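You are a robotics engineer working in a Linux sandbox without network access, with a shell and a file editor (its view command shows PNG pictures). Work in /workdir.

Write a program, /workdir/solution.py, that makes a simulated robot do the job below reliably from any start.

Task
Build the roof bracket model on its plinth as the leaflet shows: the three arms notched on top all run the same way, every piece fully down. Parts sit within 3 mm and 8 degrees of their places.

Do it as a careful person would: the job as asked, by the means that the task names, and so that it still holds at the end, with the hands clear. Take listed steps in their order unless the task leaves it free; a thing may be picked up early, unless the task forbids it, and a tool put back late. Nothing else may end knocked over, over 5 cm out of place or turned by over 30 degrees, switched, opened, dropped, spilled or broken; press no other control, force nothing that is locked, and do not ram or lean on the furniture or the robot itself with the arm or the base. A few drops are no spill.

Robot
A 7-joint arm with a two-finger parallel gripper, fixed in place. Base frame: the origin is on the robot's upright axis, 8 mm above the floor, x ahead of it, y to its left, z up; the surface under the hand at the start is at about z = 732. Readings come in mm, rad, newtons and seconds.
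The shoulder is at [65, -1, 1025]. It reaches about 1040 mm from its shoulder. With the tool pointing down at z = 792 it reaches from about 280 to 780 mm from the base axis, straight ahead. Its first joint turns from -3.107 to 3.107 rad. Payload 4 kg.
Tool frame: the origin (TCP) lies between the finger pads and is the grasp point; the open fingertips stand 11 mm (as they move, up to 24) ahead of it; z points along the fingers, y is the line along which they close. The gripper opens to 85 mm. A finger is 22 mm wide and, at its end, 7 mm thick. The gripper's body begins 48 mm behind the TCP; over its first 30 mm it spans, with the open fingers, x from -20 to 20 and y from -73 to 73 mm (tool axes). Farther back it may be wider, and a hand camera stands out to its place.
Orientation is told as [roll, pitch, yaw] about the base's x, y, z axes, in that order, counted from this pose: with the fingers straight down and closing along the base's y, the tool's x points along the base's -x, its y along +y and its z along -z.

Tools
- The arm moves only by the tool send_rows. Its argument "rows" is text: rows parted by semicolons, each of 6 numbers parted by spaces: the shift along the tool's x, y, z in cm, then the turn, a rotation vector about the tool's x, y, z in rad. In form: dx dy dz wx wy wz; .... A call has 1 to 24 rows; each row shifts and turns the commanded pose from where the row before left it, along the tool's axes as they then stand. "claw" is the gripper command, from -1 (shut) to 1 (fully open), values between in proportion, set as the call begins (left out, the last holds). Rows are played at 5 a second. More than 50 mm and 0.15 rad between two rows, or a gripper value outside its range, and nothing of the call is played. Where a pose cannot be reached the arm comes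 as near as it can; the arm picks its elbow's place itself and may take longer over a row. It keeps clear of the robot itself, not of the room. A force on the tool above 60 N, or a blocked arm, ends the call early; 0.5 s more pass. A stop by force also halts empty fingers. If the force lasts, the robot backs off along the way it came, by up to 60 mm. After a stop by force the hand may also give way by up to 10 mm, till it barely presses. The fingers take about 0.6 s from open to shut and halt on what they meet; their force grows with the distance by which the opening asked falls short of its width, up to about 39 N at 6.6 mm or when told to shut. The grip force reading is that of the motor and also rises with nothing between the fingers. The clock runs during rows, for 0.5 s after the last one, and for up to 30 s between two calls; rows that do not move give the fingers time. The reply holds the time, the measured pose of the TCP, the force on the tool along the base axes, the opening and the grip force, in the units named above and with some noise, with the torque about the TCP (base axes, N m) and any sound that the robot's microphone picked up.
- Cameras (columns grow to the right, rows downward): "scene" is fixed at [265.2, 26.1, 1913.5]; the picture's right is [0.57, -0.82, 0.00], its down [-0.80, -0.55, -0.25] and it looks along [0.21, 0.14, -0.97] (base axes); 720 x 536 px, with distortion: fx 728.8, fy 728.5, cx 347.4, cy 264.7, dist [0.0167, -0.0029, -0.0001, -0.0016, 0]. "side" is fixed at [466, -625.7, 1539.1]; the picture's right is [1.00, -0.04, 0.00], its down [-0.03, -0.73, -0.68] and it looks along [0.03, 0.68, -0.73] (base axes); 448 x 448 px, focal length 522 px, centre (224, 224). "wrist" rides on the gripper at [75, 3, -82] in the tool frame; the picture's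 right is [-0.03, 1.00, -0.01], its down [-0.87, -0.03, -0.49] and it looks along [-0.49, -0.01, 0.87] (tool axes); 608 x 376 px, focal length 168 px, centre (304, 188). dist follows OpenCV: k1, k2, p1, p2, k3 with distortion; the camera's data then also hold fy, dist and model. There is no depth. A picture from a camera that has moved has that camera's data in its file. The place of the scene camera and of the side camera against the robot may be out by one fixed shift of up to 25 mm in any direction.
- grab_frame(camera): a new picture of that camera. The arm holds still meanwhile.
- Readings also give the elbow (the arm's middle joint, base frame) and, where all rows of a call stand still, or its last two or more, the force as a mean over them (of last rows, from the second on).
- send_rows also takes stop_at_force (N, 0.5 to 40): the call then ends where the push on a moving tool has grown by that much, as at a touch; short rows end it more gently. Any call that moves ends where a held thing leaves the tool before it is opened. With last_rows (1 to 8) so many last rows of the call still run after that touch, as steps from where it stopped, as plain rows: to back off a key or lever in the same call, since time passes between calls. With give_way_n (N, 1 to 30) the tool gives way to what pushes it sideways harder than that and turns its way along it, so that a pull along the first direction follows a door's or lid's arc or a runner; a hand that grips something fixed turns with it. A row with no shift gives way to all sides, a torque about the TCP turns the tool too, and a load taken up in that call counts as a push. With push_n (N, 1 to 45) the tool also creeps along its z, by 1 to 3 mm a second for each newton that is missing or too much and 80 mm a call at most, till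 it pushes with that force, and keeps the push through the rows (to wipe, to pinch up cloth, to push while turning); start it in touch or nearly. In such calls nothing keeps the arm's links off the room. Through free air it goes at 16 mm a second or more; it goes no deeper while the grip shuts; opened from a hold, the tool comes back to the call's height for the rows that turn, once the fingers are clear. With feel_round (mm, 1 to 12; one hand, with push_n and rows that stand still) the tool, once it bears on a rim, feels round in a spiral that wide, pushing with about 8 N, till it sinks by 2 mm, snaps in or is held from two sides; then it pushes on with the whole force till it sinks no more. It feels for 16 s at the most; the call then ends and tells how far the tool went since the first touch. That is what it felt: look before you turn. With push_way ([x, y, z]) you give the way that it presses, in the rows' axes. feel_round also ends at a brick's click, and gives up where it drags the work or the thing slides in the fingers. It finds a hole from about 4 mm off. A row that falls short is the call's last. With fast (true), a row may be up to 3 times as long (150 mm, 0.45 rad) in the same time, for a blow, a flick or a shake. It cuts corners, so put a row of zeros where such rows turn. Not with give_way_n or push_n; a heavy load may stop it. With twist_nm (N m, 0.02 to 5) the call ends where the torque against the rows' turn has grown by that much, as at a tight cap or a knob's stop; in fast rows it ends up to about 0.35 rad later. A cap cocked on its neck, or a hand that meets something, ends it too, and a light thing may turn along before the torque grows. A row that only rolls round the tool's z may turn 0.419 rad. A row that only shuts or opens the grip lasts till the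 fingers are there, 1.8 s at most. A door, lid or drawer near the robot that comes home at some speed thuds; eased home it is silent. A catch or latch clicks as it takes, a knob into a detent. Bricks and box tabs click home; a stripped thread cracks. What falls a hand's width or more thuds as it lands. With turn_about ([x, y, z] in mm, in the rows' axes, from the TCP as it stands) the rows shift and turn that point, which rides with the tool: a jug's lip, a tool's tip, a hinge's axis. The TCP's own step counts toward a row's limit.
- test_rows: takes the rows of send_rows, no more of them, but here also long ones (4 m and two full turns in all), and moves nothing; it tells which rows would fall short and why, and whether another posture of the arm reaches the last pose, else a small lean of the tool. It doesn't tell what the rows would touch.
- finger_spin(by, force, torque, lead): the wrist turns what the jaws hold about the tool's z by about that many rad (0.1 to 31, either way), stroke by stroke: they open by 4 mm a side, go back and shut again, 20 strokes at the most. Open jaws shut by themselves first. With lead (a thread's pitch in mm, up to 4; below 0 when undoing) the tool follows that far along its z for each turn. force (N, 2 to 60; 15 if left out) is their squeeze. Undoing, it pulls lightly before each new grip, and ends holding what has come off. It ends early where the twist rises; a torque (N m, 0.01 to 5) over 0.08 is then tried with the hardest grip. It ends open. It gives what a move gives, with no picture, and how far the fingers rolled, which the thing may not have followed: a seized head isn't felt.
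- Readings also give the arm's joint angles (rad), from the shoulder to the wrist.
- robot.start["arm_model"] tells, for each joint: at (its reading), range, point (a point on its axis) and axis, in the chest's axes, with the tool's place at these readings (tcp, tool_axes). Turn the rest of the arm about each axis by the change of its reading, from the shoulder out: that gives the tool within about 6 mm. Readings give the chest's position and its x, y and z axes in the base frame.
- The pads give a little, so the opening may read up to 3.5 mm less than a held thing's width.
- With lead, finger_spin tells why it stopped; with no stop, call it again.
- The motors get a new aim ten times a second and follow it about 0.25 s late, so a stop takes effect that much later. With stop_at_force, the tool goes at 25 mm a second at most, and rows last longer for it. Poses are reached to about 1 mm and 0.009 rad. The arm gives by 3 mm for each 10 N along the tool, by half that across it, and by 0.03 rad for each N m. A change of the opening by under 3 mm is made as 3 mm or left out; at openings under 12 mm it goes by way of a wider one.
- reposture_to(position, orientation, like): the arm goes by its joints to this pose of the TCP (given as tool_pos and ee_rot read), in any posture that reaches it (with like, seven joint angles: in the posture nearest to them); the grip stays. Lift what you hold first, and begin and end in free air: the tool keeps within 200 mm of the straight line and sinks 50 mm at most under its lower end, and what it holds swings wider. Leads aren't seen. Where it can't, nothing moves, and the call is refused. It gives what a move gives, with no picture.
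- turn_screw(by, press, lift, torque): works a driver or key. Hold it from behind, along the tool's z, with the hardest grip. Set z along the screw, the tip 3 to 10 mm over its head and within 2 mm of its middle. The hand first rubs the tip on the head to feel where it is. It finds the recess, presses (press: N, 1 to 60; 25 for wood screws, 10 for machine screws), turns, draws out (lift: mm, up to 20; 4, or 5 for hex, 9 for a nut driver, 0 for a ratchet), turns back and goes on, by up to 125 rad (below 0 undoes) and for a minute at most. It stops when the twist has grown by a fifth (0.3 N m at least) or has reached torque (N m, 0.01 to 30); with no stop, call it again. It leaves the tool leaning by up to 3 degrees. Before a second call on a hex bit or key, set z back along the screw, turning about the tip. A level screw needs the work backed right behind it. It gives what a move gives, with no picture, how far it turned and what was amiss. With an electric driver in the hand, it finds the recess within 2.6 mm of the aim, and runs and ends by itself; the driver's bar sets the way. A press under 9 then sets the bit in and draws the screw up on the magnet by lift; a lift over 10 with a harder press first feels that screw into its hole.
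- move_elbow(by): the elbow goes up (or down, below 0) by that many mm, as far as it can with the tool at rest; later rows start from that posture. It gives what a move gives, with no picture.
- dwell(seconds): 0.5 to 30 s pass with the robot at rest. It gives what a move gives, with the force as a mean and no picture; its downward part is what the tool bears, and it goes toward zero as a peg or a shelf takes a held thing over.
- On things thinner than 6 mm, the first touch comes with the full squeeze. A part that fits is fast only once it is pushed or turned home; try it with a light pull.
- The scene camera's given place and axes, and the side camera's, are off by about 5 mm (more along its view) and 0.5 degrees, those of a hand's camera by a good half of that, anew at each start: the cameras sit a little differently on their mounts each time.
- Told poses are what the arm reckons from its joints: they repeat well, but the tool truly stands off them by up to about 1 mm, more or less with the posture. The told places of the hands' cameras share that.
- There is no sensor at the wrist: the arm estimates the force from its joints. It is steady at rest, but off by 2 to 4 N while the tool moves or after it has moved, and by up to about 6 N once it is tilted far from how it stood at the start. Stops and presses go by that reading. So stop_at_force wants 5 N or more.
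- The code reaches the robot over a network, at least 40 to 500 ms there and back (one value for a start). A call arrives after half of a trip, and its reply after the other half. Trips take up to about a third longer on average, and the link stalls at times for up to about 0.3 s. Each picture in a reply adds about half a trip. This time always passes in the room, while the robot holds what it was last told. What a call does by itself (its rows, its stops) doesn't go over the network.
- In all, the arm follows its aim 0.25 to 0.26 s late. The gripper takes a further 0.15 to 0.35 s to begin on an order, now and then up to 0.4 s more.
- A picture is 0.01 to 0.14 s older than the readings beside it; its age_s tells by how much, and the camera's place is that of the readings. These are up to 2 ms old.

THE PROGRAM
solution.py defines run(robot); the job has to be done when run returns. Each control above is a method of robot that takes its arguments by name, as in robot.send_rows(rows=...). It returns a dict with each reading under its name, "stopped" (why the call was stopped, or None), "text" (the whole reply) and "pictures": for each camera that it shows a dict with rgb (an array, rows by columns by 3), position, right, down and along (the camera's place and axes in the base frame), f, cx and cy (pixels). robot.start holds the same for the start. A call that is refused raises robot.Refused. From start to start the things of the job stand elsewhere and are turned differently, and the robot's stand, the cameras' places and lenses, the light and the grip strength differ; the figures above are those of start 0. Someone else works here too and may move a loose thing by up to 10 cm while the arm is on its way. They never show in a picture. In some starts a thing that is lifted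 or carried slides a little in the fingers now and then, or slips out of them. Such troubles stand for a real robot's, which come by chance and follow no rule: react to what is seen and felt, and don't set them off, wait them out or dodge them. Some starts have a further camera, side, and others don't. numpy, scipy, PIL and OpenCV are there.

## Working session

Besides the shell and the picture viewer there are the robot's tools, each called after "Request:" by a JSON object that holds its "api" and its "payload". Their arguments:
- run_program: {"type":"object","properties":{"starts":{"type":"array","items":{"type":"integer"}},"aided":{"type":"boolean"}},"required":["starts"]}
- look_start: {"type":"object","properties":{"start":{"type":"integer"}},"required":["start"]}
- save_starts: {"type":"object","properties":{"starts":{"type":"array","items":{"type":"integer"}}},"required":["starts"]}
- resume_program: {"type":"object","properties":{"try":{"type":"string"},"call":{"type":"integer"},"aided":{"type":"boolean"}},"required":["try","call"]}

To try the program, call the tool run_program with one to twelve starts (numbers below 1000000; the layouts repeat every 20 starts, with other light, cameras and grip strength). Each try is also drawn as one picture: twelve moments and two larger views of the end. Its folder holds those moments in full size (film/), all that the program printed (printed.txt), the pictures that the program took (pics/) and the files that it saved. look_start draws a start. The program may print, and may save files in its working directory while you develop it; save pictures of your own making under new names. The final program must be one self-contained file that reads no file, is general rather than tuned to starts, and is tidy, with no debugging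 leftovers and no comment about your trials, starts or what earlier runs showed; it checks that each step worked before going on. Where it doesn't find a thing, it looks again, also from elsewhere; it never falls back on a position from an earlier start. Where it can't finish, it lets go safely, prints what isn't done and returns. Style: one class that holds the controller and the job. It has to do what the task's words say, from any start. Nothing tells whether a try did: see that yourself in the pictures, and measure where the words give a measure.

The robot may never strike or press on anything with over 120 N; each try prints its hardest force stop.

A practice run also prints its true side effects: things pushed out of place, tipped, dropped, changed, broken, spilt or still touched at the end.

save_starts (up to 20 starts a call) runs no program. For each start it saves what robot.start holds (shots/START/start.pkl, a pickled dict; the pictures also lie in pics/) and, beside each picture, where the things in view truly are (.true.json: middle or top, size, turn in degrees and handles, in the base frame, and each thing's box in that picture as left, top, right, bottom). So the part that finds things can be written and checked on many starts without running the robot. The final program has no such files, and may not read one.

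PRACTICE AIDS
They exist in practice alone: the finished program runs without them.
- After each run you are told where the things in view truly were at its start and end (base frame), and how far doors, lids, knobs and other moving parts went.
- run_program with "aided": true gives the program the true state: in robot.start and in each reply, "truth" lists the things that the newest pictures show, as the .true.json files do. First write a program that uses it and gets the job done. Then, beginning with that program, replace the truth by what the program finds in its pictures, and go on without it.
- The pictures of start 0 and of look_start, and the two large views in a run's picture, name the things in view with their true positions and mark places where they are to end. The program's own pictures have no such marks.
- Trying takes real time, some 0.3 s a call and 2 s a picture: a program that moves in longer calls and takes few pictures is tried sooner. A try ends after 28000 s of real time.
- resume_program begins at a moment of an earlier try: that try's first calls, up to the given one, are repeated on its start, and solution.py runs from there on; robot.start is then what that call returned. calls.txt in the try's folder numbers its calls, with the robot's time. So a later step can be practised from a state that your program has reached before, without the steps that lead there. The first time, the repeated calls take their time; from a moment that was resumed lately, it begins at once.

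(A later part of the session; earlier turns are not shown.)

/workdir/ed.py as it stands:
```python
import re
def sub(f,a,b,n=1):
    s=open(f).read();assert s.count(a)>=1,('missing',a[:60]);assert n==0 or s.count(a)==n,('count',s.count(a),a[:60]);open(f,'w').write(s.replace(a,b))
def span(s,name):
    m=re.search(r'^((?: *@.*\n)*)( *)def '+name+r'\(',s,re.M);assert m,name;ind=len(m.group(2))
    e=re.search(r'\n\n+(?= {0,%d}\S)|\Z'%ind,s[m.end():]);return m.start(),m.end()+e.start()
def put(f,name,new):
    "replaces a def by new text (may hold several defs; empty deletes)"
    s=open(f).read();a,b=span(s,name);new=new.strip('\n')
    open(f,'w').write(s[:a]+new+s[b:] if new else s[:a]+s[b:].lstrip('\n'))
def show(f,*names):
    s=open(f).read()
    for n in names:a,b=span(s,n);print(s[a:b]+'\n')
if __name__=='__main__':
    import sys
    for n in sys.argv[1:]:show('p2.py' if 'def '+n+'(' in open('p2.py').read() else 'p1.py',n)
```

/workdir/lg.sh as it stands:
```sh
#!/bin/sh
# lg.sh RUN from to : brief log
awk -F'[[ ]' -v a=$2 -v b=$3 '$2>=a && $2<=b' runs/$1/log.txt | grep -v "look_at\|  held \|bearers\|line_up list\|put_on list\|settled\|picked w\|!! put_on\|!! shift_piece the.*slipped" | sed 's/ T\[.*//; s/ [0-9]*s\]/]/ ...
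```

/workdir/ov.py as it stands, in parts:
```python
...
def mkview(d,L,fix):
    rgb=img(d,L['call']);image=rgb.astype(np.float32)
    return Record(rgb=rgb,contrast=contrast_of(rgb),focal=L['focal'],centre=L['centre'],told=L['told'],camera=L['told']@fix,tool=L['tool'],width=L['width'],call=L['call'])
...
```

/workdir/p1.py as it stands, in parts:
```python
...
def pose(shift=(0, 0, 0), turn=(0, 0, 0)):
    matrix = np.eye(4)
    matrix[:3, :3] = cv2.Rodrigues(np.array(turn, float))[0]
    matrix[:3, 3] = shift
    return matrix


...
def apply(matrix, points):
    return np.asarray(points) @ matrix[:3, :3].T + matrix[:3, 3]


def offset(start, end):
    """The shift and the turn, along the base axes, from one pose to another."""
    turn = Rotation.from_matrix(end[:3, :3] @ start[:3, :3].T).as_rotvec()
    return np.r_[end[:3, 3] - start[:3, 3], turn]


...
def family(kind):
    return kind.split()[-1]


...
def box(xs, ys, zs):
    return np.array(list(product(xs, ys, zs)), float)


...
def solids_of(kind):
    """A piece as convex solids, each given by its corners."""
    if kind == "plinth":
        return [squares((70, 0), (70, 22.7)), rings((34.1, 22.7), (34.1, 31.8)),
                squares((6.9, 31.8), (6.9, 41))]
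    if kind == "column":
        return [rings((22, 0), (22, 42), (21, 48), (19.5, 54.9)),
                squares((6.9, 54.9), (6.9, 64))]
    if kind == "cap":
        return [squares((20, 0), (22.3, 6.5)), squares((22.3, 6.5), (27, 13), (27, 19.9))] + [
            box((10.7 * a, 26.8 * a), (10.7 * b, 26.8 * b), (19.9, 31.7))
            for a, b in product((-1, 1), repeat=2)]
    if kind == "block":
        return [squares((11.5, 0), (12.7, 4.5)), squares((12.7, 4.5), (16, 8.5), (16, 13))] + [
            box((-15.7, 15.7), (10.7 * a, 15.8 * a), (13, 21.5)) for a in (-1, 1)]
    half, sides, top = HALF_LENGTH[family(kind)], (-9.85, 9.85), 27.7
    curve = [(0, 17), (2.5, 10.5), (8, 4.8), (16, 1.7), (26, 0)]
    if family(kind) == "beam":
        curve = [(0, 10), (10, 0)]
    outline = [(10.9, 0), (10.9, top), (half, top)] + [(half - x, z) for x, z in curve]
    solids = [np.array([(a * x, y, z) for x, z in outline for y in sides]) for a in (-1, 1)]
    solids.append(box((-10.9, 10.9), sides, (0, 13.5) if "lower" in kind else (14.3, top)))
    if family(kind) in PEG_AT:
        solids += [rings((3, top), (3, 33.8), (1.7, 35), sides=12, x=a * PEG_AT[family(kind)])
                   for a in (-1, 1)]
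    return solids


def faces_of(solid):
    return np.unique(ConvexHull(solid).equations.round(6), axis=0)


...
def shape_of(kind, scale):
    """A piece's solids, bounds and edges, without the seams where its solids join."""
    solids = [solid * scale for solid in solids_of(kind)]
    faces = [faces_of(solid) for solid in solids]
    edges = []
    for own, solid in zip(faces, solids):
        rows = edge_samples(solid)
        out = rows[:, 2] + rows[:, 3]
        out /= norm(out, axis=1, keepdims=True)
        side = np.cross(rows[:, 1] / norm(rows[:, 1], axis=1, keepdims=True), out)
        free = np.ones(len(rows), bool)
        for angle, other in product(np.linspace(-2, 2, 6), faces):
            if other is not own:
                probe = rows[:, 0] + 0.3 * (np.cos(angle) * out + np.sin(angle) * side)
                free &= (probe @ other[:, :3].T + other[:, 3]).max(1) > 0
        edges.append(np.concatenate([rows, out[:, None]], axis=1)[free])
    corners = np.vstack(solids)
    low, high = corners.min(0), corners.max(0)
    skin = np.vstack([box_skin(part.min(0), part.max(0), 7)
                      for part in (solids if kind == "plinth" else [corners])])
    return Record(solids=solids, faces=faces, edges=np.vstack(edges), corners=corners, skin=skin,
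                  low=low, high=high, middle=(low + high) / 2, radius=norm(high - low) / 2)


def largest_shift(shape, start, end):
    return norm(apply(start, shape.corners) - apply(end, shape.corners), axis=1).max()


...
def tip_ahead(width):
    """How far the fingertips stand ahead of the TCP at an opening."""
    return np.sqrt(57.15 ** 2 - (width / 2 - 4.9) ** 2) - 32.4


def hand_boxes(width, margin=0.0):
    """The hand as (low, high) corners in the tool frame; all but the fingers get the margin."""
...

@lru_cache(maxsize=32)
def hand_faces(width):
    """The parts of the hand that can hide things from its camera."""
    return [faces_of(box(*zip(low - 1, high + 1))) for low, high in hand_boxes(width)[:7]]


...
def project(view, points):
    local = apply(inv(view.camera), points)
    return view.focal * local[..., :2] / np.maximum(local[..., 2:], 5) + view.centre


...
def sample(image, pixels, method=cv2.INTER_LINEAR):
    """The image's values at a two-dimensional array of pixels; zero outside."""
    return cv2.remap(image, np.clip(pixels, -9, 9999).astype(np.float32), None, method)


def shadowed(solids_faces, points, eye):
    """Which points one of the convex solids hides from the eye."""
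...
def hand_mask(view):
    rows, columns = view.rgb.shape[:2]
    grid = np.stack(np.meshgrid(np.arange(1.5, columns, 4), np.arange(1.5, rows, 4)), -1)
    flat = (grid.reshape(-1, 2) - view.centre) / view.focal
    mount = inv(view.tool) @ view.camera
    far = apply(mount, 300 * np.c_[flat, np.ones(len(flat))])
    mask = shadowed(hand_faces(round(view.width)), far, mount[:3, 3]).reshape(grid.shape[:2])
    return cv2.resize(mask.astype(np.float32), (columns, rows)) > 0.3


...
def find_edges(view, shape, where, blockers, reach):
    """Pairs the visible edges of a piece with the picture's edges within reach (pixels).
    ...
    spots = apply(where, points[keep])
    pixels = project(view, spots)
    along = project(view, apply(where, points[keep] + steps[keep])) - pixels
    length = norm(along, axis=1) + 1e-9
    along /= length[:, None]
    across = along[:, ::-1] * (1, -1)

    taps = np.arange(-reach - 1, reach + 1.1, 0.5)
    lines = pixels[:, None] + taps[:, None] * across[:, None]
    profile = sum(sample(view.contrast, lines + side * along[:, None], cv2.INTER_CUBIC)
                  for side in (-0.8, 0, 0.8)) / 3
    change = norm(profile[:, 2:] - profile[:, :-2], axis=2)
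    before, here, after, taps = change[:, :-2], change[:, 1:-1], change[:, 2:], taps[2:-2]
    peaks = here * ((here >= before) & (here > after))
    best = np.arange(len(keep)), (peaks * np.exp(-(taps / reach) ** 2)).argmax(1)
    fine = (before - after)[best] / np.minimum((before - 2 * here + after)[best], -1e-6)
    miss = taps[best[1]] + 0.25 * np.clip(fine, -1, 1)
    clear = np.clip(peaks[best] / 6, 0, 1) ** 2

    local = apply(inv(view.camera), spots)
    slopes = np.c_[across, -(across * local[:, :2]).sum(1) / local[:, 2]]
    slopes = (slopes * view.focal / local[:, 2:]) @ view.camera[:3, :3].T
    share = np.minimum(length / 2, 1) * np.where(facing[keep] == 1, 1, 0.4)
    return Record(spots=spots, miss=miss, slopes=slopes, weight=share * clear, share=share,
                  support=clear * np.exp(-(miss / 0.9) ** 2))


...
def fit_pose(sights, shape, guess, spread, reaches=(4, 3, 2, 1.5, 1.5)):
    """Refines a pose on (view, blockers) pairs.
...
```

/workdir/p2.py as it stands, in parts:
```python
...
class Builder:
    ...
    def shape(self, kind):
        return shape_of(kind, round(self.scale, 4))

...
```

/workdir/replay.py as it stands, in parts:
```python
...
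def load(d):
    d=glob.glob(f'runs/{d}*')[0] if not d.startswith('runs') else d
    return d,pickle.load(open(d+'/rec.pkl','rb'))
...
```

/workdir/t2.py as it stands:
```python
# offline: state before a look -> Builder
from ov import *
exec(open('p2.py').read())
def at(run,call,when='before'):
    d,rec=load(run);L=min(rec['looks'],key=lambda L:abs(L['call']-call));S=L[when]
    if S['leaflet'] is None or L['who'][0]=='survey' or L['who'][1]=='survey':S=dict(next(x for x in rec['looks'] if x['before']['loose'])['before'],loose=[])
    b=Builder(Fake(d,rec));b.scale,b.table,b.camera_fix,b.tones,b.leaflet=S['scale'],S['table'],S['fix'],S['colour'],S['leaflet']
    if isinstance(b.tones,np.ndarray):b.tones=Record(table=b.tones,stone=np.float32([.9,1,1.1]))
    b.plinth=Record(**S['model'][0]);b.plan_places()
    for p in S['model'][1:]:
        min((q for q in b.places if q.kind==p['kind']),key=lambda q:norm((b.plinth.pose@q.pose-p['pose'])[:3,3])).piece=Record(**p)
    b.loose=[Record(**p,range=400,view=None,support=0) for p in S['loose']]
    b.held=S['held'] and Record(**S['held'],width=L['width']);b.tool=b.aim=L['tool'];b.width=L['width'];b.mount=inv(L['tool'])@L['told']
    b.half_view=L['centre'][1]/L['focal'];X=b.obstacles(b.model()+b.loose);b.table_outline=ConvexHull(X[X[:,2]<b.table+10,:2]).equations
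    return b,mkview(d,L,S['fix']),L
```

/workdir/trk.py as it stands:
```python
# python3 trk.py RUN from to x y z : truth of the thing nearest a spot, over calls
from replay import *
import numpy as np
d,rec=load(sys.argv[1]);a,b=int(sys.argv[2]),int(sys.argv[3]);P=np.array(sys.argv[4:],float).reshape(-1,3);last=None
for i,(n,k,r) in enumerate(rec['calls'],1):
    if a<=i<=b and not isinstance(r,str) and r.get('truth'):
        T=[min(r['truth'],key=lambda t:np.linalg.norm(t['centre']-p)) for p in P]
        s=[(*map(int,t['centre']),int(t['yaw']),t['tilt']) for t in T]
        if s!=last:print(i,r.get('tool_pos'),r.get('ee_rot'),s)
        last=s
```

View /workdir/v/a.png

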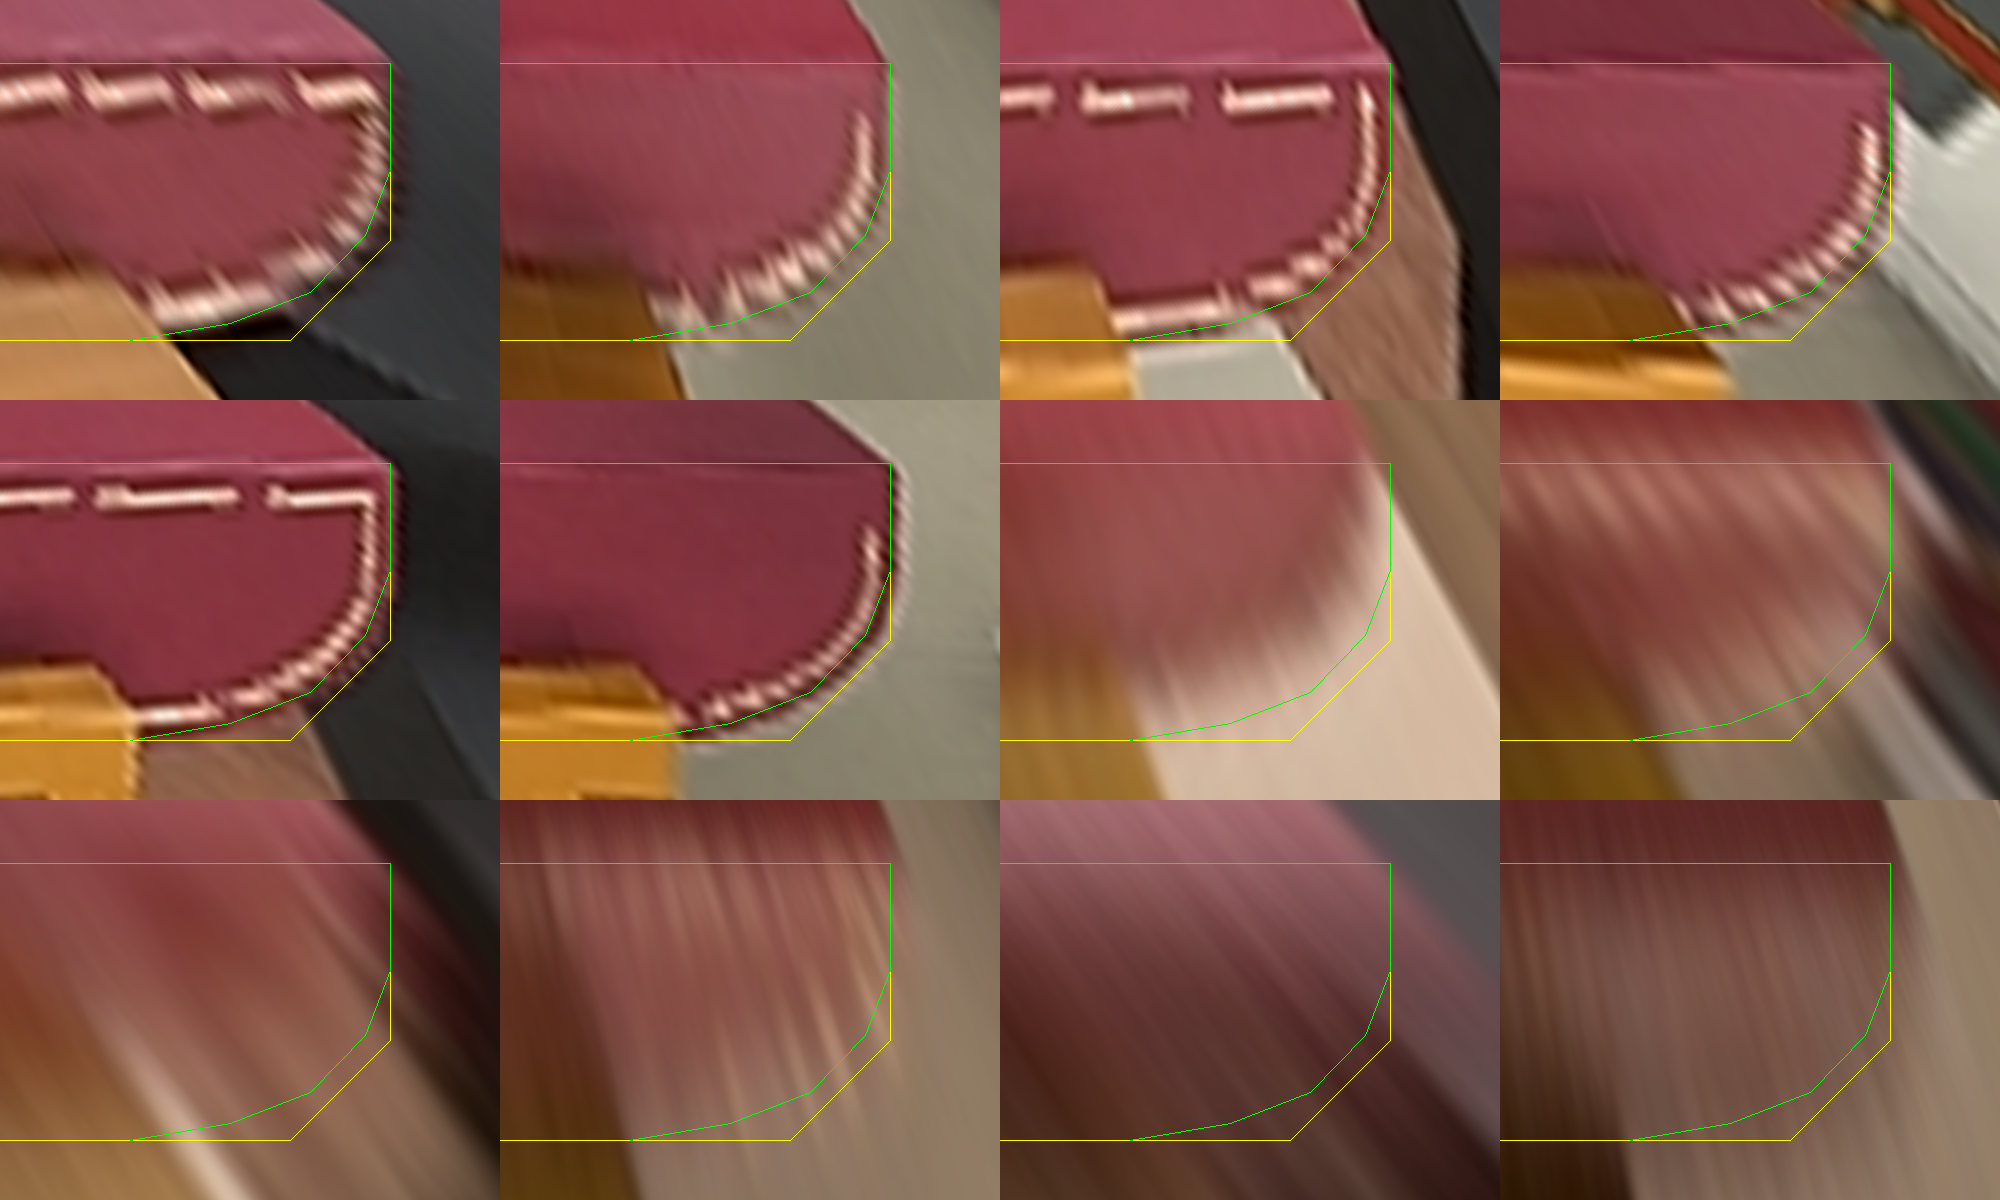

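```bash
cd /workdir
for s in 6 7 9 11; do echo "== $s"; grep -n "SLID\|CATCH\|!!\|SQUARED\|not picked\|search\|fallen" runs/020_start$s/log.txt | cut -c1-150 | sed 's/^[0-9]*://'; done; grep -n -B6 CATCH runs/020_start10/log.txt | cut -c1-150
```

```text
== 6
[37 57s] search
[136 213s]  SLID [1.46 -0.21 0.14 | -0.01 0.29 0.24] T[upper short [0.3, -0.6, 1.0] y0.4 t0]
[255 379s] not picked
[255 379s] search
[261 387s]  fallen block [341.7, 646.8, 769.59] None
[391 578s]  SLID [1.68 -0.17 0.07 | 0.02 0.05 -0.03] T[small beari [0.1, -0.1, 0.1] y0.5 t0]
[540 801s]   SLID [0.85 0.54 -0.40 | -0.33 -0.23 -1.46] T?
[561 834s]   SLID [-0.36 -0.32 0.52 | 0.01 1.44 0.04] T?
[565 837s]   SLID [0.28 0.13 -0.55 | -0.00 -0.83 -0.12] T?
== 7
[72 120s]  CATCH CATCH  column
[320 494s]  SLID [1.81 -0.09 3.41 | 0.01 -1.68 0.14] T[upper long  [-0.9, -0.4, 1.9] y0.2 t0]
[329 508s]   SLID [-1.19 -0.20 -0.63 | -0.01 -1.30 -0.36] T[upper long  [0.6, -0.7, 0.3] y-0.1 t2]
[357 551s]  not picked
[370 572s]   !! pick the block sits askew in the fingers
[370 572s]  !! shift_piece the block sits askew in the fingers
[396 624s]   !! line_up the block slipped out of the fingers
[396 624s]  !! put_on the block slipped out of the fingers
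[410 648s] not picked
[579 930s]  !! pick the lower beam slipped out of the fingers
[588 949s] not picked
[607 993s]   SQUARED
[625 1023s]   SLID [-2.87 -0.32 0.39 | 0.01 -0.12 -0.52] T[lower roof  [0.3, 0.1, -1.4] y-0.1 t90]
[631 1037s]   SQUARED
[636 1043s] search
[663 1093s]   SQUARED
[668 1099s] search
[695 1150s]   SQUARED
[714 1183s]   SLID [0.84 -0.08 -2.22 | 0.00 -2.43 0.06] T[lower roof  [0.5, 0.4, -1.5] y0.4 t1]
== 9
[276 418s]  SQUARED
[387 586s]   SLID [0.93 -0.15 1.56 | 0.00 3.57 0.04] T[small beari [1.2, -1.3, 1.5] y-0.2 t0]
[463 702s]   SLID [1.06 -0.48 -1.59 | 0.01 3.62 0.00] T[small beari [-1.8, -1.2, -2.0] y-0.1 t0]
[471 711s]   SLID [-1.71 0.30 1.62 | -0.02 -5.34 -0.01] T[small beari [-0.3, 0.9, -0.2] y0.5 t4]
[474 715s]   SLID [2.32 -0.43 -2.71 | 0.02 4.60 -0.00] T[small beari [-2.2, -1.8, -3.1] y-0.3 t1]
[482 724s]   SLID [-2.48 0.43 2.44 | -0.02 -4.83 -0.02] T[small beari [-0.3, 0.1, -0.6] y0.2 t3]
[485 727s]   SLID [2.57 -0.35 -3.05 | 0.03 4.34 -0.03] T[small beari [-2.7, -2.4, -3.1] y0.6 t2]
[485 727s]   !! line_up the block can't be lined up as it is held
[485 727s]  !! put_on the block can't be lined up as it is held
[519 784s]   SLID [-1.88 -0.07 0.15 | 0.01 -0.39 -0.01] T[small beari [0.3, 0.4, -0.2] y0.3 t1]
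[543 822s]  not picked
== 11
[179 256s]  !! pick the block slipped out of the fingers
[285 398s]   !! line_up the block slipped out of the fingers
[285 398s]  !! put_on the block slipped out of the fingers
[418 584s]  SQUARED
[524 727s]  SLID [0.11 -0.20 -1.02 | 0.01 -1.01 0.03] T[lower roof  [0.6, 1.0, 0.4] y0.4 t0]
175-[383 572s]   held [0.01 -0.01 0.03 | -0.02 0.01 -0.12] T[small beari [0.7, 0.5, 0.3] y-0.6 t4]
176-[383 572s]   bearers [-0.19 0.22 0.16 | -0.00 -0.00 0.14] [-0.04 0.47 0.32 | -0.00 0.00 0.05]
177-[387 578s]   held [0.11 0.01 0.12 | -0.01 -0.00 -0.05] T[small beari [-0.1, 0.2, 0.1] y-0.8 t0]
178-[387 578s]   bearers [0.07 -0.07 -0.08 | -0.00 -0.00 -0.07] [0.07 -0.30 0.15 | 0.00 0.00 0.01]
179-[391 584s]  settled True 7 [-0.20 0.28 0.21 | 0.05 -0.27 -0.24]
180-[392 586s]  STOP stopped in row 4: the force on the tool changed by as much as was aske [311.9, 333.6, 955.2] [1.1, 1.4, 1.0]
181:[392 586s]  CATCH  block
```

```bash
cd /workdir && python3 ed.py measure_held; python3 ov.py 020_start9 5 4 crop=255,165,355,265 463 466 471 474 485 && cp v/a.png v/b.png; ./lg.sh 020_start7 575 715 130 45; sed -n '/^\[39[0-9] /p;/^\[37[0-9] /p' runs/020_start10/log.txt | cut -c1-150
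```

```text
    def measure_held(self, view):
        """Measures how the piece sits in the fingers. False if it has slid since last seen."""
        held, shape, before = self.held, self.shape(self.held.kind), self.held.grip
        evidence = self.evidence_for(view, held.kind)
        view = Record(**vars(view) | dict(camera=inv(view.tool) @ view.camera, tool=pose()))
        sights, area = [(view, [])], abs(evidence[silhouette(view, shape.solids, before)]).sum()
        twist = 0.05 if held.kind == "column" else 0.005
        firm, slack = (2, 0.5, 0.5, 0.003, 0.01, twist), (5, 0.5, 5, 0.003, 0.2, twist)
        fits = [fit_pose(sights, shape, before, firm),
                fit_pose(sights, shape, before, slack, (6, 4, 3, 2, 1.5, 1.5))]
        if max(fit.support for fit in fits) < held.support - 0.1:
            fits.append(search_pose(sights, [evidence], shape, before,
                                    (25, 0.6, 25, 0.006, 0.6, 2 * twist)))

        def merit(fit):
            cover = evidence[silhouette(view, shape.solids, fit.pose)].sum() / (area + 1)
            doubt = 0.08 * (fit is not fits[0]) + 0.4 * abs(offset(before, fit.pose)[4])
            return fit.support + cover - doubt

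        fit = max(fits, key=merit)
        if fit.support < 0.42:
            raise RuntimeError(f"the {held.kind} sits askew in the fingers")
        steady = largest_shift(shape, before, fit.pose) < 1.7
        held.sights, held.support = held.sights + sights if steady else sights, fit.support
        held.grip = fit_pose(held.sights, shape, fit.pose, firm, (1.5, 1.5)).pose
        return steady

[579]  STOP stopped in row 4: the held thing left the tool; the commanded pose is  [293.0, 342.6, 829.1] [0.4, 1.0, 0.4]
[579]  !! pick the lower beam slipped out of the fingers
[579] check_model
[585] pick lower beam(329.4,318.6,740.2 y103.8 t0.0) lower beam(320.8,353.5,781.0 y103.8 t180.0)
[588] not picked
[588] shift_piece lower beam(310.6,314.7,750.7 y103.8 t90.0)
[588]  pick lower beam(310.6,314.7,750.7 y103.8 t90.0) lower beam(332.0,289.7,779.0 y-76.2 t173.6)
[600]  set_down
[604]   STOP stopped in row 8: the force on the tool changed by as much as was aske [329.3, 309.3, 779.4] [1.0, 0.8, -1.7]
[607]   SQUARED
[614] shift_piece lower beam(345.3,278.3,750.8 y-46.0 t90.0)
[614]  pick lower beam(345.3,278.3,750.8 y-46.0 t90.0) lower beam(315.6,287.8,778.3 y134.0 t180.0)
[625]   SLID [-2.87 -0.32 0.39 | 0.01 -0.12 -0.52]
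[625]  set_down
[628]   STOP stopped in row 8: the force on the tool changed by as much as was aske [311.2, 326.8, 778.8] [2.8, -1.5, -1.5]
[631]   SQUARED
[636] search
[646] shift_piece lower beam(319.0,299.1,750.7 y-44.7 t90.0)
[646]  pick lower beam(319.0,299.1,750.7 y-44.7 t90.0) lower beam(328.1,269.2,778.3 y-44.7 t180.0)
[657]  set_down
[660]   STOP stopped in row 7: the force on the tool changed by as much as was aske [354.6, 302.1, 780.3] [2.6, -0.8, -1.1]
[663]   SQUARED
[668] search
[676] shift_piece lower beam(333.4,280.7,750.7 y23.1 t90.0)
[676]  pick lower beam(333.4,280.7,750.7 y23.1 t90.0) lower beam(364.5,277.9,778.2 y23.1 t180.0)
[689]  set_down
[692]   STOP stopped in row 8: the force on the tool changed by as much as was aske [384.4, 306.9, 778.8] [-2.2, -2.3, -2.0]
[695]   SQUARED
[701] pick lower beam(366.1,285.6,740.1 y45.0 t0.1) lower beam(391.5,311.1,780.9 y45.0 t179.9)
[714]   SLID [0.84 -0.08 -2.22 | 0.00 -2.43 0.06]
[377 564s]  held [-0.36 0.10 -0.21 | -0.00 -0.06 -0.08] T[small beari [0.0, 0.3, -0.1] y0.1 t0]
[377 564s] picked w 33.5 exp 33.32 grip [-0.23 0.10 -0.46 | -0.00 -0.17 -0.08] q3 -0.07
[377 564s] put_on list3
[377 564s]  line_up list3
[379 570s]   SLID [-0.06 0.27 0.27 | -0.02 4.01 -0.18] T[small beari [0.7, 0.4, -0.4] y0.3 t0]
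[391 584s]  settled True 7 [-0.20 0.28 0.21 | 0.05 -0.27 -0.24]
[392 586s]  STOP stopped in row 4: the force on the tool changed by as much as was aske [311.9, 333.6, 955.2] [1.1, 1.4, 1.0]
[392 586s]  CATCH  block
[393 588s]  line_up list3
[395 589s]   held [-0.03 -0.00 -0.02 | -0.00 0.02 0.01] T[small beari [0.3, 0.6, -0.3] y-0.4 t1]
[397 591s]   held [-0.03 -0.01 -0.04 | -0.00 0.04 -0.01] T[small beari [0.2, 0.0, -0.2] y-0.4 t1]
[397 591s]   bearers [-0.15 -0.44 0.64 | 0.00 -0.00 -0.10] [-0.11 0.34 0.17 | -0.00 0.00 0.12]
```

View /workdir/v/b.png

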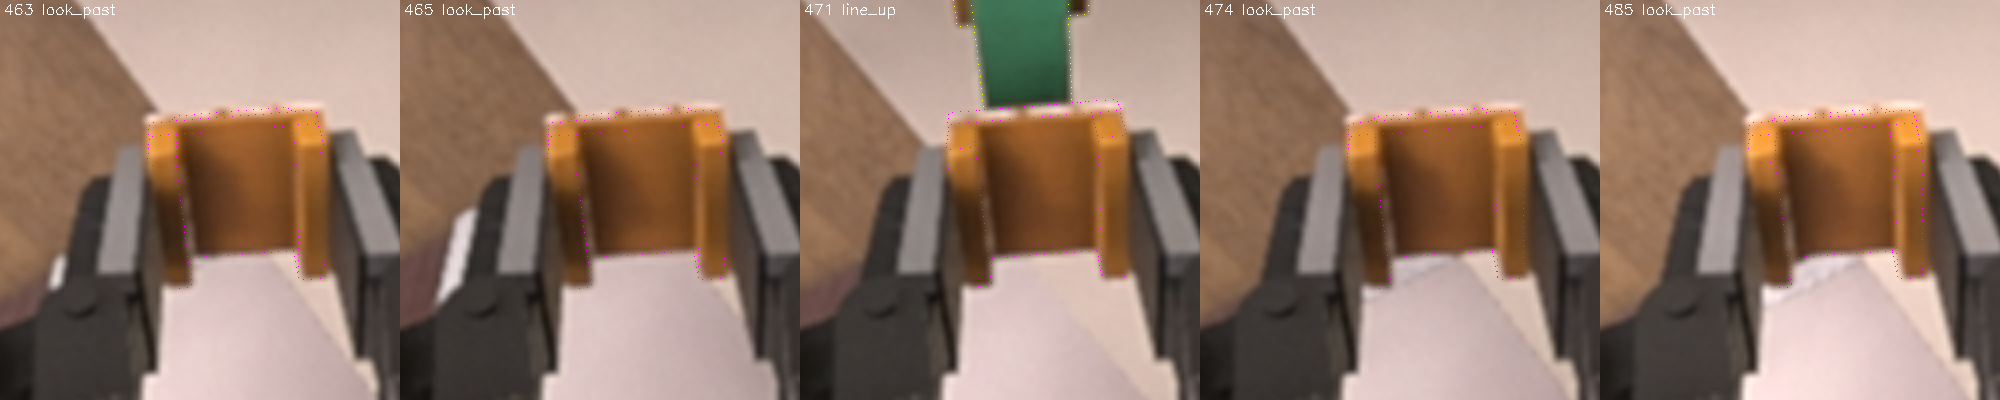

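```bash
cd /workdir && cat > t6.py <<'E'
from t2 import *
ims=[]
for run in ['020_start%d'%s for s in (3,5,6,7,8,9,10,11)]:
    d,rec=load(run)
    L=[L for L in rec['looks'] if L['before']['held'] and L['before']['held']['kind']=='block' and L['who'][-1]=='pick'][1]
    v=mkview(d,L,L['after']['fix']);M=inv(v.tool)@v.camera;out=[]
    for y in (-4,0,4):
        zs=np.arange(-30,-80,-.1);P=np.c_[0*zs+20,0*zs+y,zs];px=project(v,apply(v.tool,P));g=sample(v.rgb.mean(2).astype(np.float32),px[None])[0]
        i=np.flatnonzero(g>75)[-1];out.append(zs[i])
    print(run,M[:3,3].round(1),round(v.focal),np.round(out,1),'at x=37',round(M[2,3]+(max(out)-M[2,3])*(M[0,3]-37)/(M[0,3]-20),1),'x=0',round(M[2,3]+(max(out)-M[2,3])*(M[0,3])/(M[0,3]-20),1))
E
python3 t6.py; python3 trk.py 020_start7 600 612 335 300 750 | cut -c1-120; python3 trk.py 020_start7 689 697 366 285 750 | cut -c1-120
```

```text
020_start3 [ 76.9   2.3 -87.1] 178 [-54.8 -55.8 -55. ] at x=37 -64.5 x=0 -43.4
600 None None [(325, 318, 802, 104, 90)]
601 [331.4, 303.1, 830.6] [-0.169, -0.447, -1.871] [(315, 269, 814, -108, 81)]
602 [330.5, 309.5, 830.5] [-0.728, -0.094, -0.71] [(338, 275, 810, -45, 49)]
603 [328.7, 308.7, 784.1] [-0.726, -0.094, -0.702] [(337, 274, 764, -45, 49)]
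604 [329.3, 309.3, 779.4] [-0.726, -0.093, -0.702] [(337, 275, 759, -45, 49)]
605 [329.2, 309.3, 779.4] [-0.726, -0.093, -0.702] [(332, 270, 751, -46, 90)]
689 None None [(340, 267, 802, 23, 90)]
690 [384.2, 307.4, 827.8] [0.723, -0.016, -2.356] [(377, 275, 808, 45, 49)]
691 [384.6, 306.7, 783.4] [0.723, -0.016, -2.358] [(377, 274, 763, 45, 49)]
692 [384.4, 306.9, 778.8] [0.723, -0.009, -2.36] [(377, 275, 759, 45, 49)]
693 [384.5, 306.8, 778.9] [0.723, -0.009, -2.36] [(379, 273, 758, 45, 55)]
694 [376.3, 314.3, 779.5] [0.723, -0.009, -2.36] [(366, 286, 756, 45, 0)]Traceback (most recent call last):
  File "/workdir/t6.py", line 9, in <module>
    i=np.flatnonzero(g>75)[-1];out.append(zs[i])
      ~~~~~~~~~~~~~~~~~~~~^^^^
IndexError: index -1 is out of bounds for axis 0 with size 0
```

```bash
cd /workdir && cat > t6.py <<'E'
from t2 import *
for run in ['020_start%d'%s for s in (3,5,6,7,8,9,10,11)]:
    d,rec=load(run)
    Ls=[L for L in rec['looks'] if L['who'][-1]=='sight_from_above'][:12]
    vs=[mkview(d,L,Ls[0]['after']['fix']) for L in Ls];v=vs[0];G=np.max([x.rgb.mean(2) for x in vs],0).astype(np.float32)
    M=inv(v.tool)@v.camera;out=[]
    for y in (-12,-6,0,6,12):
        zs=np.arange(-30,-80,-.1);P=np.c_[0*zs+20,0*zs+y,zs];px=project(v,apply(v.tool,P));g=sample(G,px[None])[0]
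        i=np.flatnonzero(g>100)[-1];out.append(zs[i])
    print(run,M[:3,3].round(1),round(v.focal),np.round(out,1),[round(M[2,3]+(out[1]-M[2,3])*(M[0,3]-x)/(M[0,3]-20),1) for x in (37,10,0)])
E
python3 t6.py; python3 ed.py patches find_plinth find_leaflet calibrate | head -90
```

```text
020_start3 [ 76.9   2.3 -87.1] 178 [-54.2 -54.3 -55.8 -54.4 -54. ] [np.float64(-64.1), np.float64(-48.5), np.float64(-42.8)]
020_start5 [ 80.6   3.9 -86.4] 170 [-54.9 -55.  -56.6 -55.3 -54.9] [np.float64(-63.8), np.float64(-49.8), np.float64(-44.6)]
020_start6 [ 82.   -3.1 -78.5] 176 [-52.6 -52.9 -54.2 -52.6 -52.6] [np.float64(-59.9), np.float64(-48.8), np.float64(-44.7)]
020_start7 [ 76.8   3.9 -81.7] 192 [-53.3 -53.3 -54.9 -53.5 -53.3] [np.float64(-61.8), np.float64(-48.3), np.float64(-43.3)]
020_start8 [ 76.4   0.5 -84.4] 201 [-53.8 -53.9 -55.4 -54.  -53.8] [np.float64(-63.1), np.float64(-48.5), np.float64(-43.1)]
020_start9 [ 80.5  -2.1 -92.1] 177 [-55.2 -55.5 -56.7 -55.1 -55. ] [np.float64(-65.8), np.float64(-49.4), np.float64(-43.4)]
020_start10 [ 74.6   0.9 -82.9] 203 [-53.3 -53.5 -55.  -53.4 -53.1] [np.float64(-62.6), np.float64(-48.1), np.float64(-42.7)]
020_start11 [ 82.7  -7.3 -81.9] 193 [-52.4 -52.9 -54.1 -52.5 -52.2] [np.float64(-60.7), np.float64(-48.3), np.float64(-43.7)]
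    def patches(self, view, mask, least, most):
        """The middles of a mask's patches that lie near the table and have such an area."""
        count, labels, stats, _ = cv2.connectedComponentsWithStats(mask.astype(np.uint8))
        eye, found = view.camera[:3, 3], []
        for index in range(1, count):
            if stats[index, cv2.CC_STAT_AREA] < 30:
                continue
            spots = onto_level(view, np.argwhere(labels == index)[:, ::-1], self.table + 18)
            depth, height = (spots - eye) @ view.camera[:3, 2], eye[2] - self.table - 18
            areas = depth ** 3 / (height * view.focal ** 2)
            spot = np.average(spots, axis=0, weights=areas)
            if (least < areas.sum() < most and norm(spot[:2] - eye[:2]) < 1.3 * height
                    and 170 < norm(spot[:2] - self.shoulder[:2]) < 960):
                found.append((areas.sum(), np.r_[spot[:2], self.table]))
        return [spot for _, spot in sorted(found, key=lambda pair: -pair[0])]

    def find_plinth(self, views, scales):
        """The best fit of the plinth in any of the views, with its scale and view, or None."""
        fits = []
        for view, level in product(views, (0.2, 0.55)):
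            hand = hand_mask(view)
            stone = cv2.blur(colour_maps(view, self.tones)[STONE] * ~hand, (3, 3)) > level
            core = cv2.blur(stone.astype(np.float32), (21, 21)) > 0.8
            evidence = np.where(hand, 0, 2.0 * stone - 1).astype(np.float32)
            for spot, scale in product(self.patches(view, core, 3000, 32000), scales):
                shape = shape_of("plinth", scale)
                guesses = [pose(spot, yaw * UP) for yaw in np.arange(0, PI / 2, 0.08)]
                matches = match_outline(view, evidence, shape, guesses, 35)
                guess = max(matches, key=lambda match: match.cover).pose
                fit = fit_pose([(view, [])], shape, guess, (8, 8, 4, 1e-4, 1e-4, 0.1))
                if fit.support > 0.48 and fit.seen > 60:
                    fits.append(Record(**vars(fit), scale=scale, view=view))
        return max(fits, key=lambda fit: fit.score, default=None)

    def find_leaflet(self, views):
        """Places the leaflet where its drawings show as ink and its blanks as paper."""
        inks = []
        for view in views:
            grey = cv2.GaussianBlur(view.rgb.min(2).astype(np.float32), (0, 0), 1)
            paper = cv2.morphologyEx(grey, cv2.MORPH_CLOSE, np.ones((41, 41)))
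            ink = np.clip(4 * (paper - grey) / (paper + 20) - 0.4, 0, 1) * ~hand_mask(view)
            inks.append(cv2.GaussianBlur(ink, (0, 0), 4))
        marks = sheet_points(DRAWINGS + BLANKS)

        def best_of(spots, yaws):
            results = []
            for yaw in yaws:
                points = spots[:, None] + apply(spin(yaw), marks)
                ink = np.sqrt(0.05 + sum(sample(image, project(view, points))
                                         for view, image in zip(views, inks)))
                scores = ink[:, :len(DRAWINGS)].mean(1) - ink[:, len(DRAWINGS):].mean(1)
                results.append((scores.max(), yaw, spots[scores.argmax()]))
            return max(results, key=lambda result: result[0])

        bearing = self.to_polar(self.plinth.pose @ self.TOOL_DOWN)[0]
        behind = pose(np.r_[self.plinth.pose[:2, 3], self.table], bearing * UP)
        area = apply(behind, box(np.arange(0, 480, 12), np.arange(-380, 380, 12), [0]))
        _, yaw, spot = best_of(area, bearing + np.arange(-0.9, 0.9, 0.06))
        near = box(np.arange(-14, 15, 2), np.arange(-14, 15, 2), [0])
        score, yaw, spot = best_of(spot + near, yaw + np.arange(-0.07, 0.075, 0.01))
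        return pose(spot, yaw * UP) if score > 0.15 else None

    def calibrate(self, views, reaches):
        """Fits the plinth's place and size and the camera's seat on the hand to all views."""
        spread = np.array([20, 20, 15, 0.2, 0.06, 3, 3, 5, 0.005, 0.005, 0.005])
        for reach in reaches:
            rows, origin = [], self.plinth.pose[:3, 3]
            for view in views:
                edges = find_edges(view, self.shape("plinth"), self.plinth.pose, [], reach)
                if edges:
                    arms, slopes = edges.spots - origin, edges.slopes @ view.camera[:3, :3]
                    rows.append(np.c_[edges.slopes, np.cross(arms, edges.slopes)[:, 2],
                                      (arms * edges.slopes).sum(1), -slopes,
                                      np.cross(slopes, apply(inv(view.camera), edges.spots)),
                                      edges.miss, edges.weight])
            rows = np.vstack(rows)
            drift = np.r_[np.zeros(5), offset(np.eye(4), self.camera_fix)]
            step = robust_step(rows[:, :11], rows[:, 11], rows[:, 12], spread, drift, reach)
            self.plinth.pose = moved(self.plinth.pose, step[:3], step[3] * UP)
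            self.scale *= 1 + step[4]
            self.camera_fix = self.camera_fix @ pose(step[5:8], step[8:])
            for view in views:
                view.camera = view.told @ self.camera_fix
        self.table = self.plinth.pose[2, 3]
```

```bash
cd /workdir && cp p1.py /tmp/p1_020.py && cp p2.py /tmp/p2_020.py && python3 - <<'E'
from ed import *
sub('p1.py','''    if family(kind) == "beam":
        curve = [(0, 10), (10, 0)]
''','')
sub('p1.py','''    return Record(solids=solids, faces=faces, edges=np.vstack(edges), corners=corners, skin=skin,
                  low=low, high=high, middle=(low + high) / 2, radius=norm(high - low) / 2)''','''    return Record(solids=solids, faces=faces, edges=edges, bias=np.zeros(len(edges)), skin=skin,
                  corners=corners, low=low, high=high, middle=(low + high) / 2,
                  radius=norm(high - low) / 2)''')
sub('p1.py','''    corners = np.vstack(solids)
    low, high''','''    corners, edges = np.vstack(solids), np.vstack(edges)
    low, high''')
sub('p1.py','''@lru_cache(maxsize=32)
def hand_faces(width):
    """The parts of the hand that can hide things from its camera."""
    return [faces_of(box(*zip(low - 1, high + 1))) for low, high in hand_boxes(width)[:7]]
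''','''@lru_cache(maxsize=90)
def hand_shape(width):
    """A closer model of the hand: what hides things from its camera, and its outer corners."""
    tip, half = tip_ahead(width), width / 2
    boxes = [box(*zip(low, high)) for low, high in hand_boxes(width, margin=5)]
    link = np.vstack([box((-21, 21), (half, half + 30), [tip - 41]),
                      box((-21, 21), (6, 69), (-68, -90))])
    palm = np.vstack([box((-11, 11), (-38, 38), [-48]), box((-39, 39), (-39, 39), (-67, -100))])
    solids = boxes[:2] + boxes[3:5] + [link, link * (1, -1, 1), palm]
    return Record(faces=[faces_of(solid) - (0, 0, 0, 0.7) for solid in solids],
                  corners=np.vstack(solids + boxes[7:]))
''')
s=open('p1.py').read().replace('hand_faces(round(view.width))','hand_shape(round(view.width)).faces');open('p1.py','w').write(s)
sub('p1.py','''    mask = shadowed(hand_shape(round(view.width)).faces, far, mount[:3, 3]).reshape(grid.shape[:2])
    return cv2.resize(mask.astype(np.float32), (columns, rows)) > 0.3''','''    mask = shadowed(hand_shape(round(view.width)).faces, far, mount[:3, 3])
    return cv2.resize(mask.reshape(grid.shape[:2]).astype(np.float32), (columns, rows)) > 0.3''')
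sub('p1.py','lines = pixels[:, None] + taps[:, None] * across[:, None]','lines = pixels[:, None] + (taps + shape.bias[keep, None])[..., None] * across[:, None]')
sub('p1.py','''                  support=clear * np.exp(-(miss / 0.9) ** 2))
''','''                  support=clear * np.exp(-(miss / 0.9) ** 2), index=keep)


def as_seen(view, shape, where):
    """The shape with only the edges that a picture shows clearly, just where it shows them."""
    edges = find_edges(view, shape, where, [], 2)
    clear = edges.weight > 0.9 * edges.share
    return Record(**vars(shape) | dict(edges=shape.edges[edges.index[clear]],
                                       bias=edges.miss[clear]))
''')
E
cat > t7.py <<'E'
# tracking of held pieces over recorded runs
from t2 import *
import glob
for run in sorted(sum([glob.glob(f'runs/{p}*') for p in sys.argv[1:]],[])):
    run=run[5:];d,rec=load(run);ref=None;line=''
    for L in rec['looks']:
        H=L['before']['held']
        if not H or L['who'][-1] not in('pick','look_past','line_up'):continue
        v=mkview(d,L,L['before']['fix']);v.camera=inv(v.tool)@v.camera;v.tool=pose();sh=shape_of(H['kind'],round(L['before']['scale'],4))
        tw=0.05 if H['kind']=='column' else .005
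        firm,slack=(2,.5,.5,.003,.01,tw),(5,.5,5,.003,.2,tw)
        if L['who'][-1]=='pick':
            if line:print(line)
            f=fit_pose([(v,[])],sh,H['grip'],firm);G=f.pose;ref=as_seen(v,sh,G)
            f2=fit_pose([(v,[])],sh,G,slack,(2,1.5,1.5));o=offset(H['grip'],f2.pose)
            line=f"{run[9:]:2} {L['call']:4} {H['kind']:11} {f.support:.2f} z{o[2]:4.1f} p{np.degrees(o[4]):4.1f} :"
        else:
            f=fit_pose([(v,[])],ref,G,slack,(1,1,1))
            line+=f" {f.support:.2f}/{largest_shift(sh,G,f.pose):.1f}"
    print(line)
E
python3 t7.py 020 016 > /tmp/t7.txt; grep -v "block\|column\|cap " /tmp/t7.txt | sort -k3,4 -s | cut -c1-150
```

```text
Traceback (most recent call last):
  File "/workdir/t7.py", line 18, in <module>
    f=fit_pose([(v,[])],ref,G,slack,(1,1,1))
                            ^
NameError: name 'G' is not defined
```

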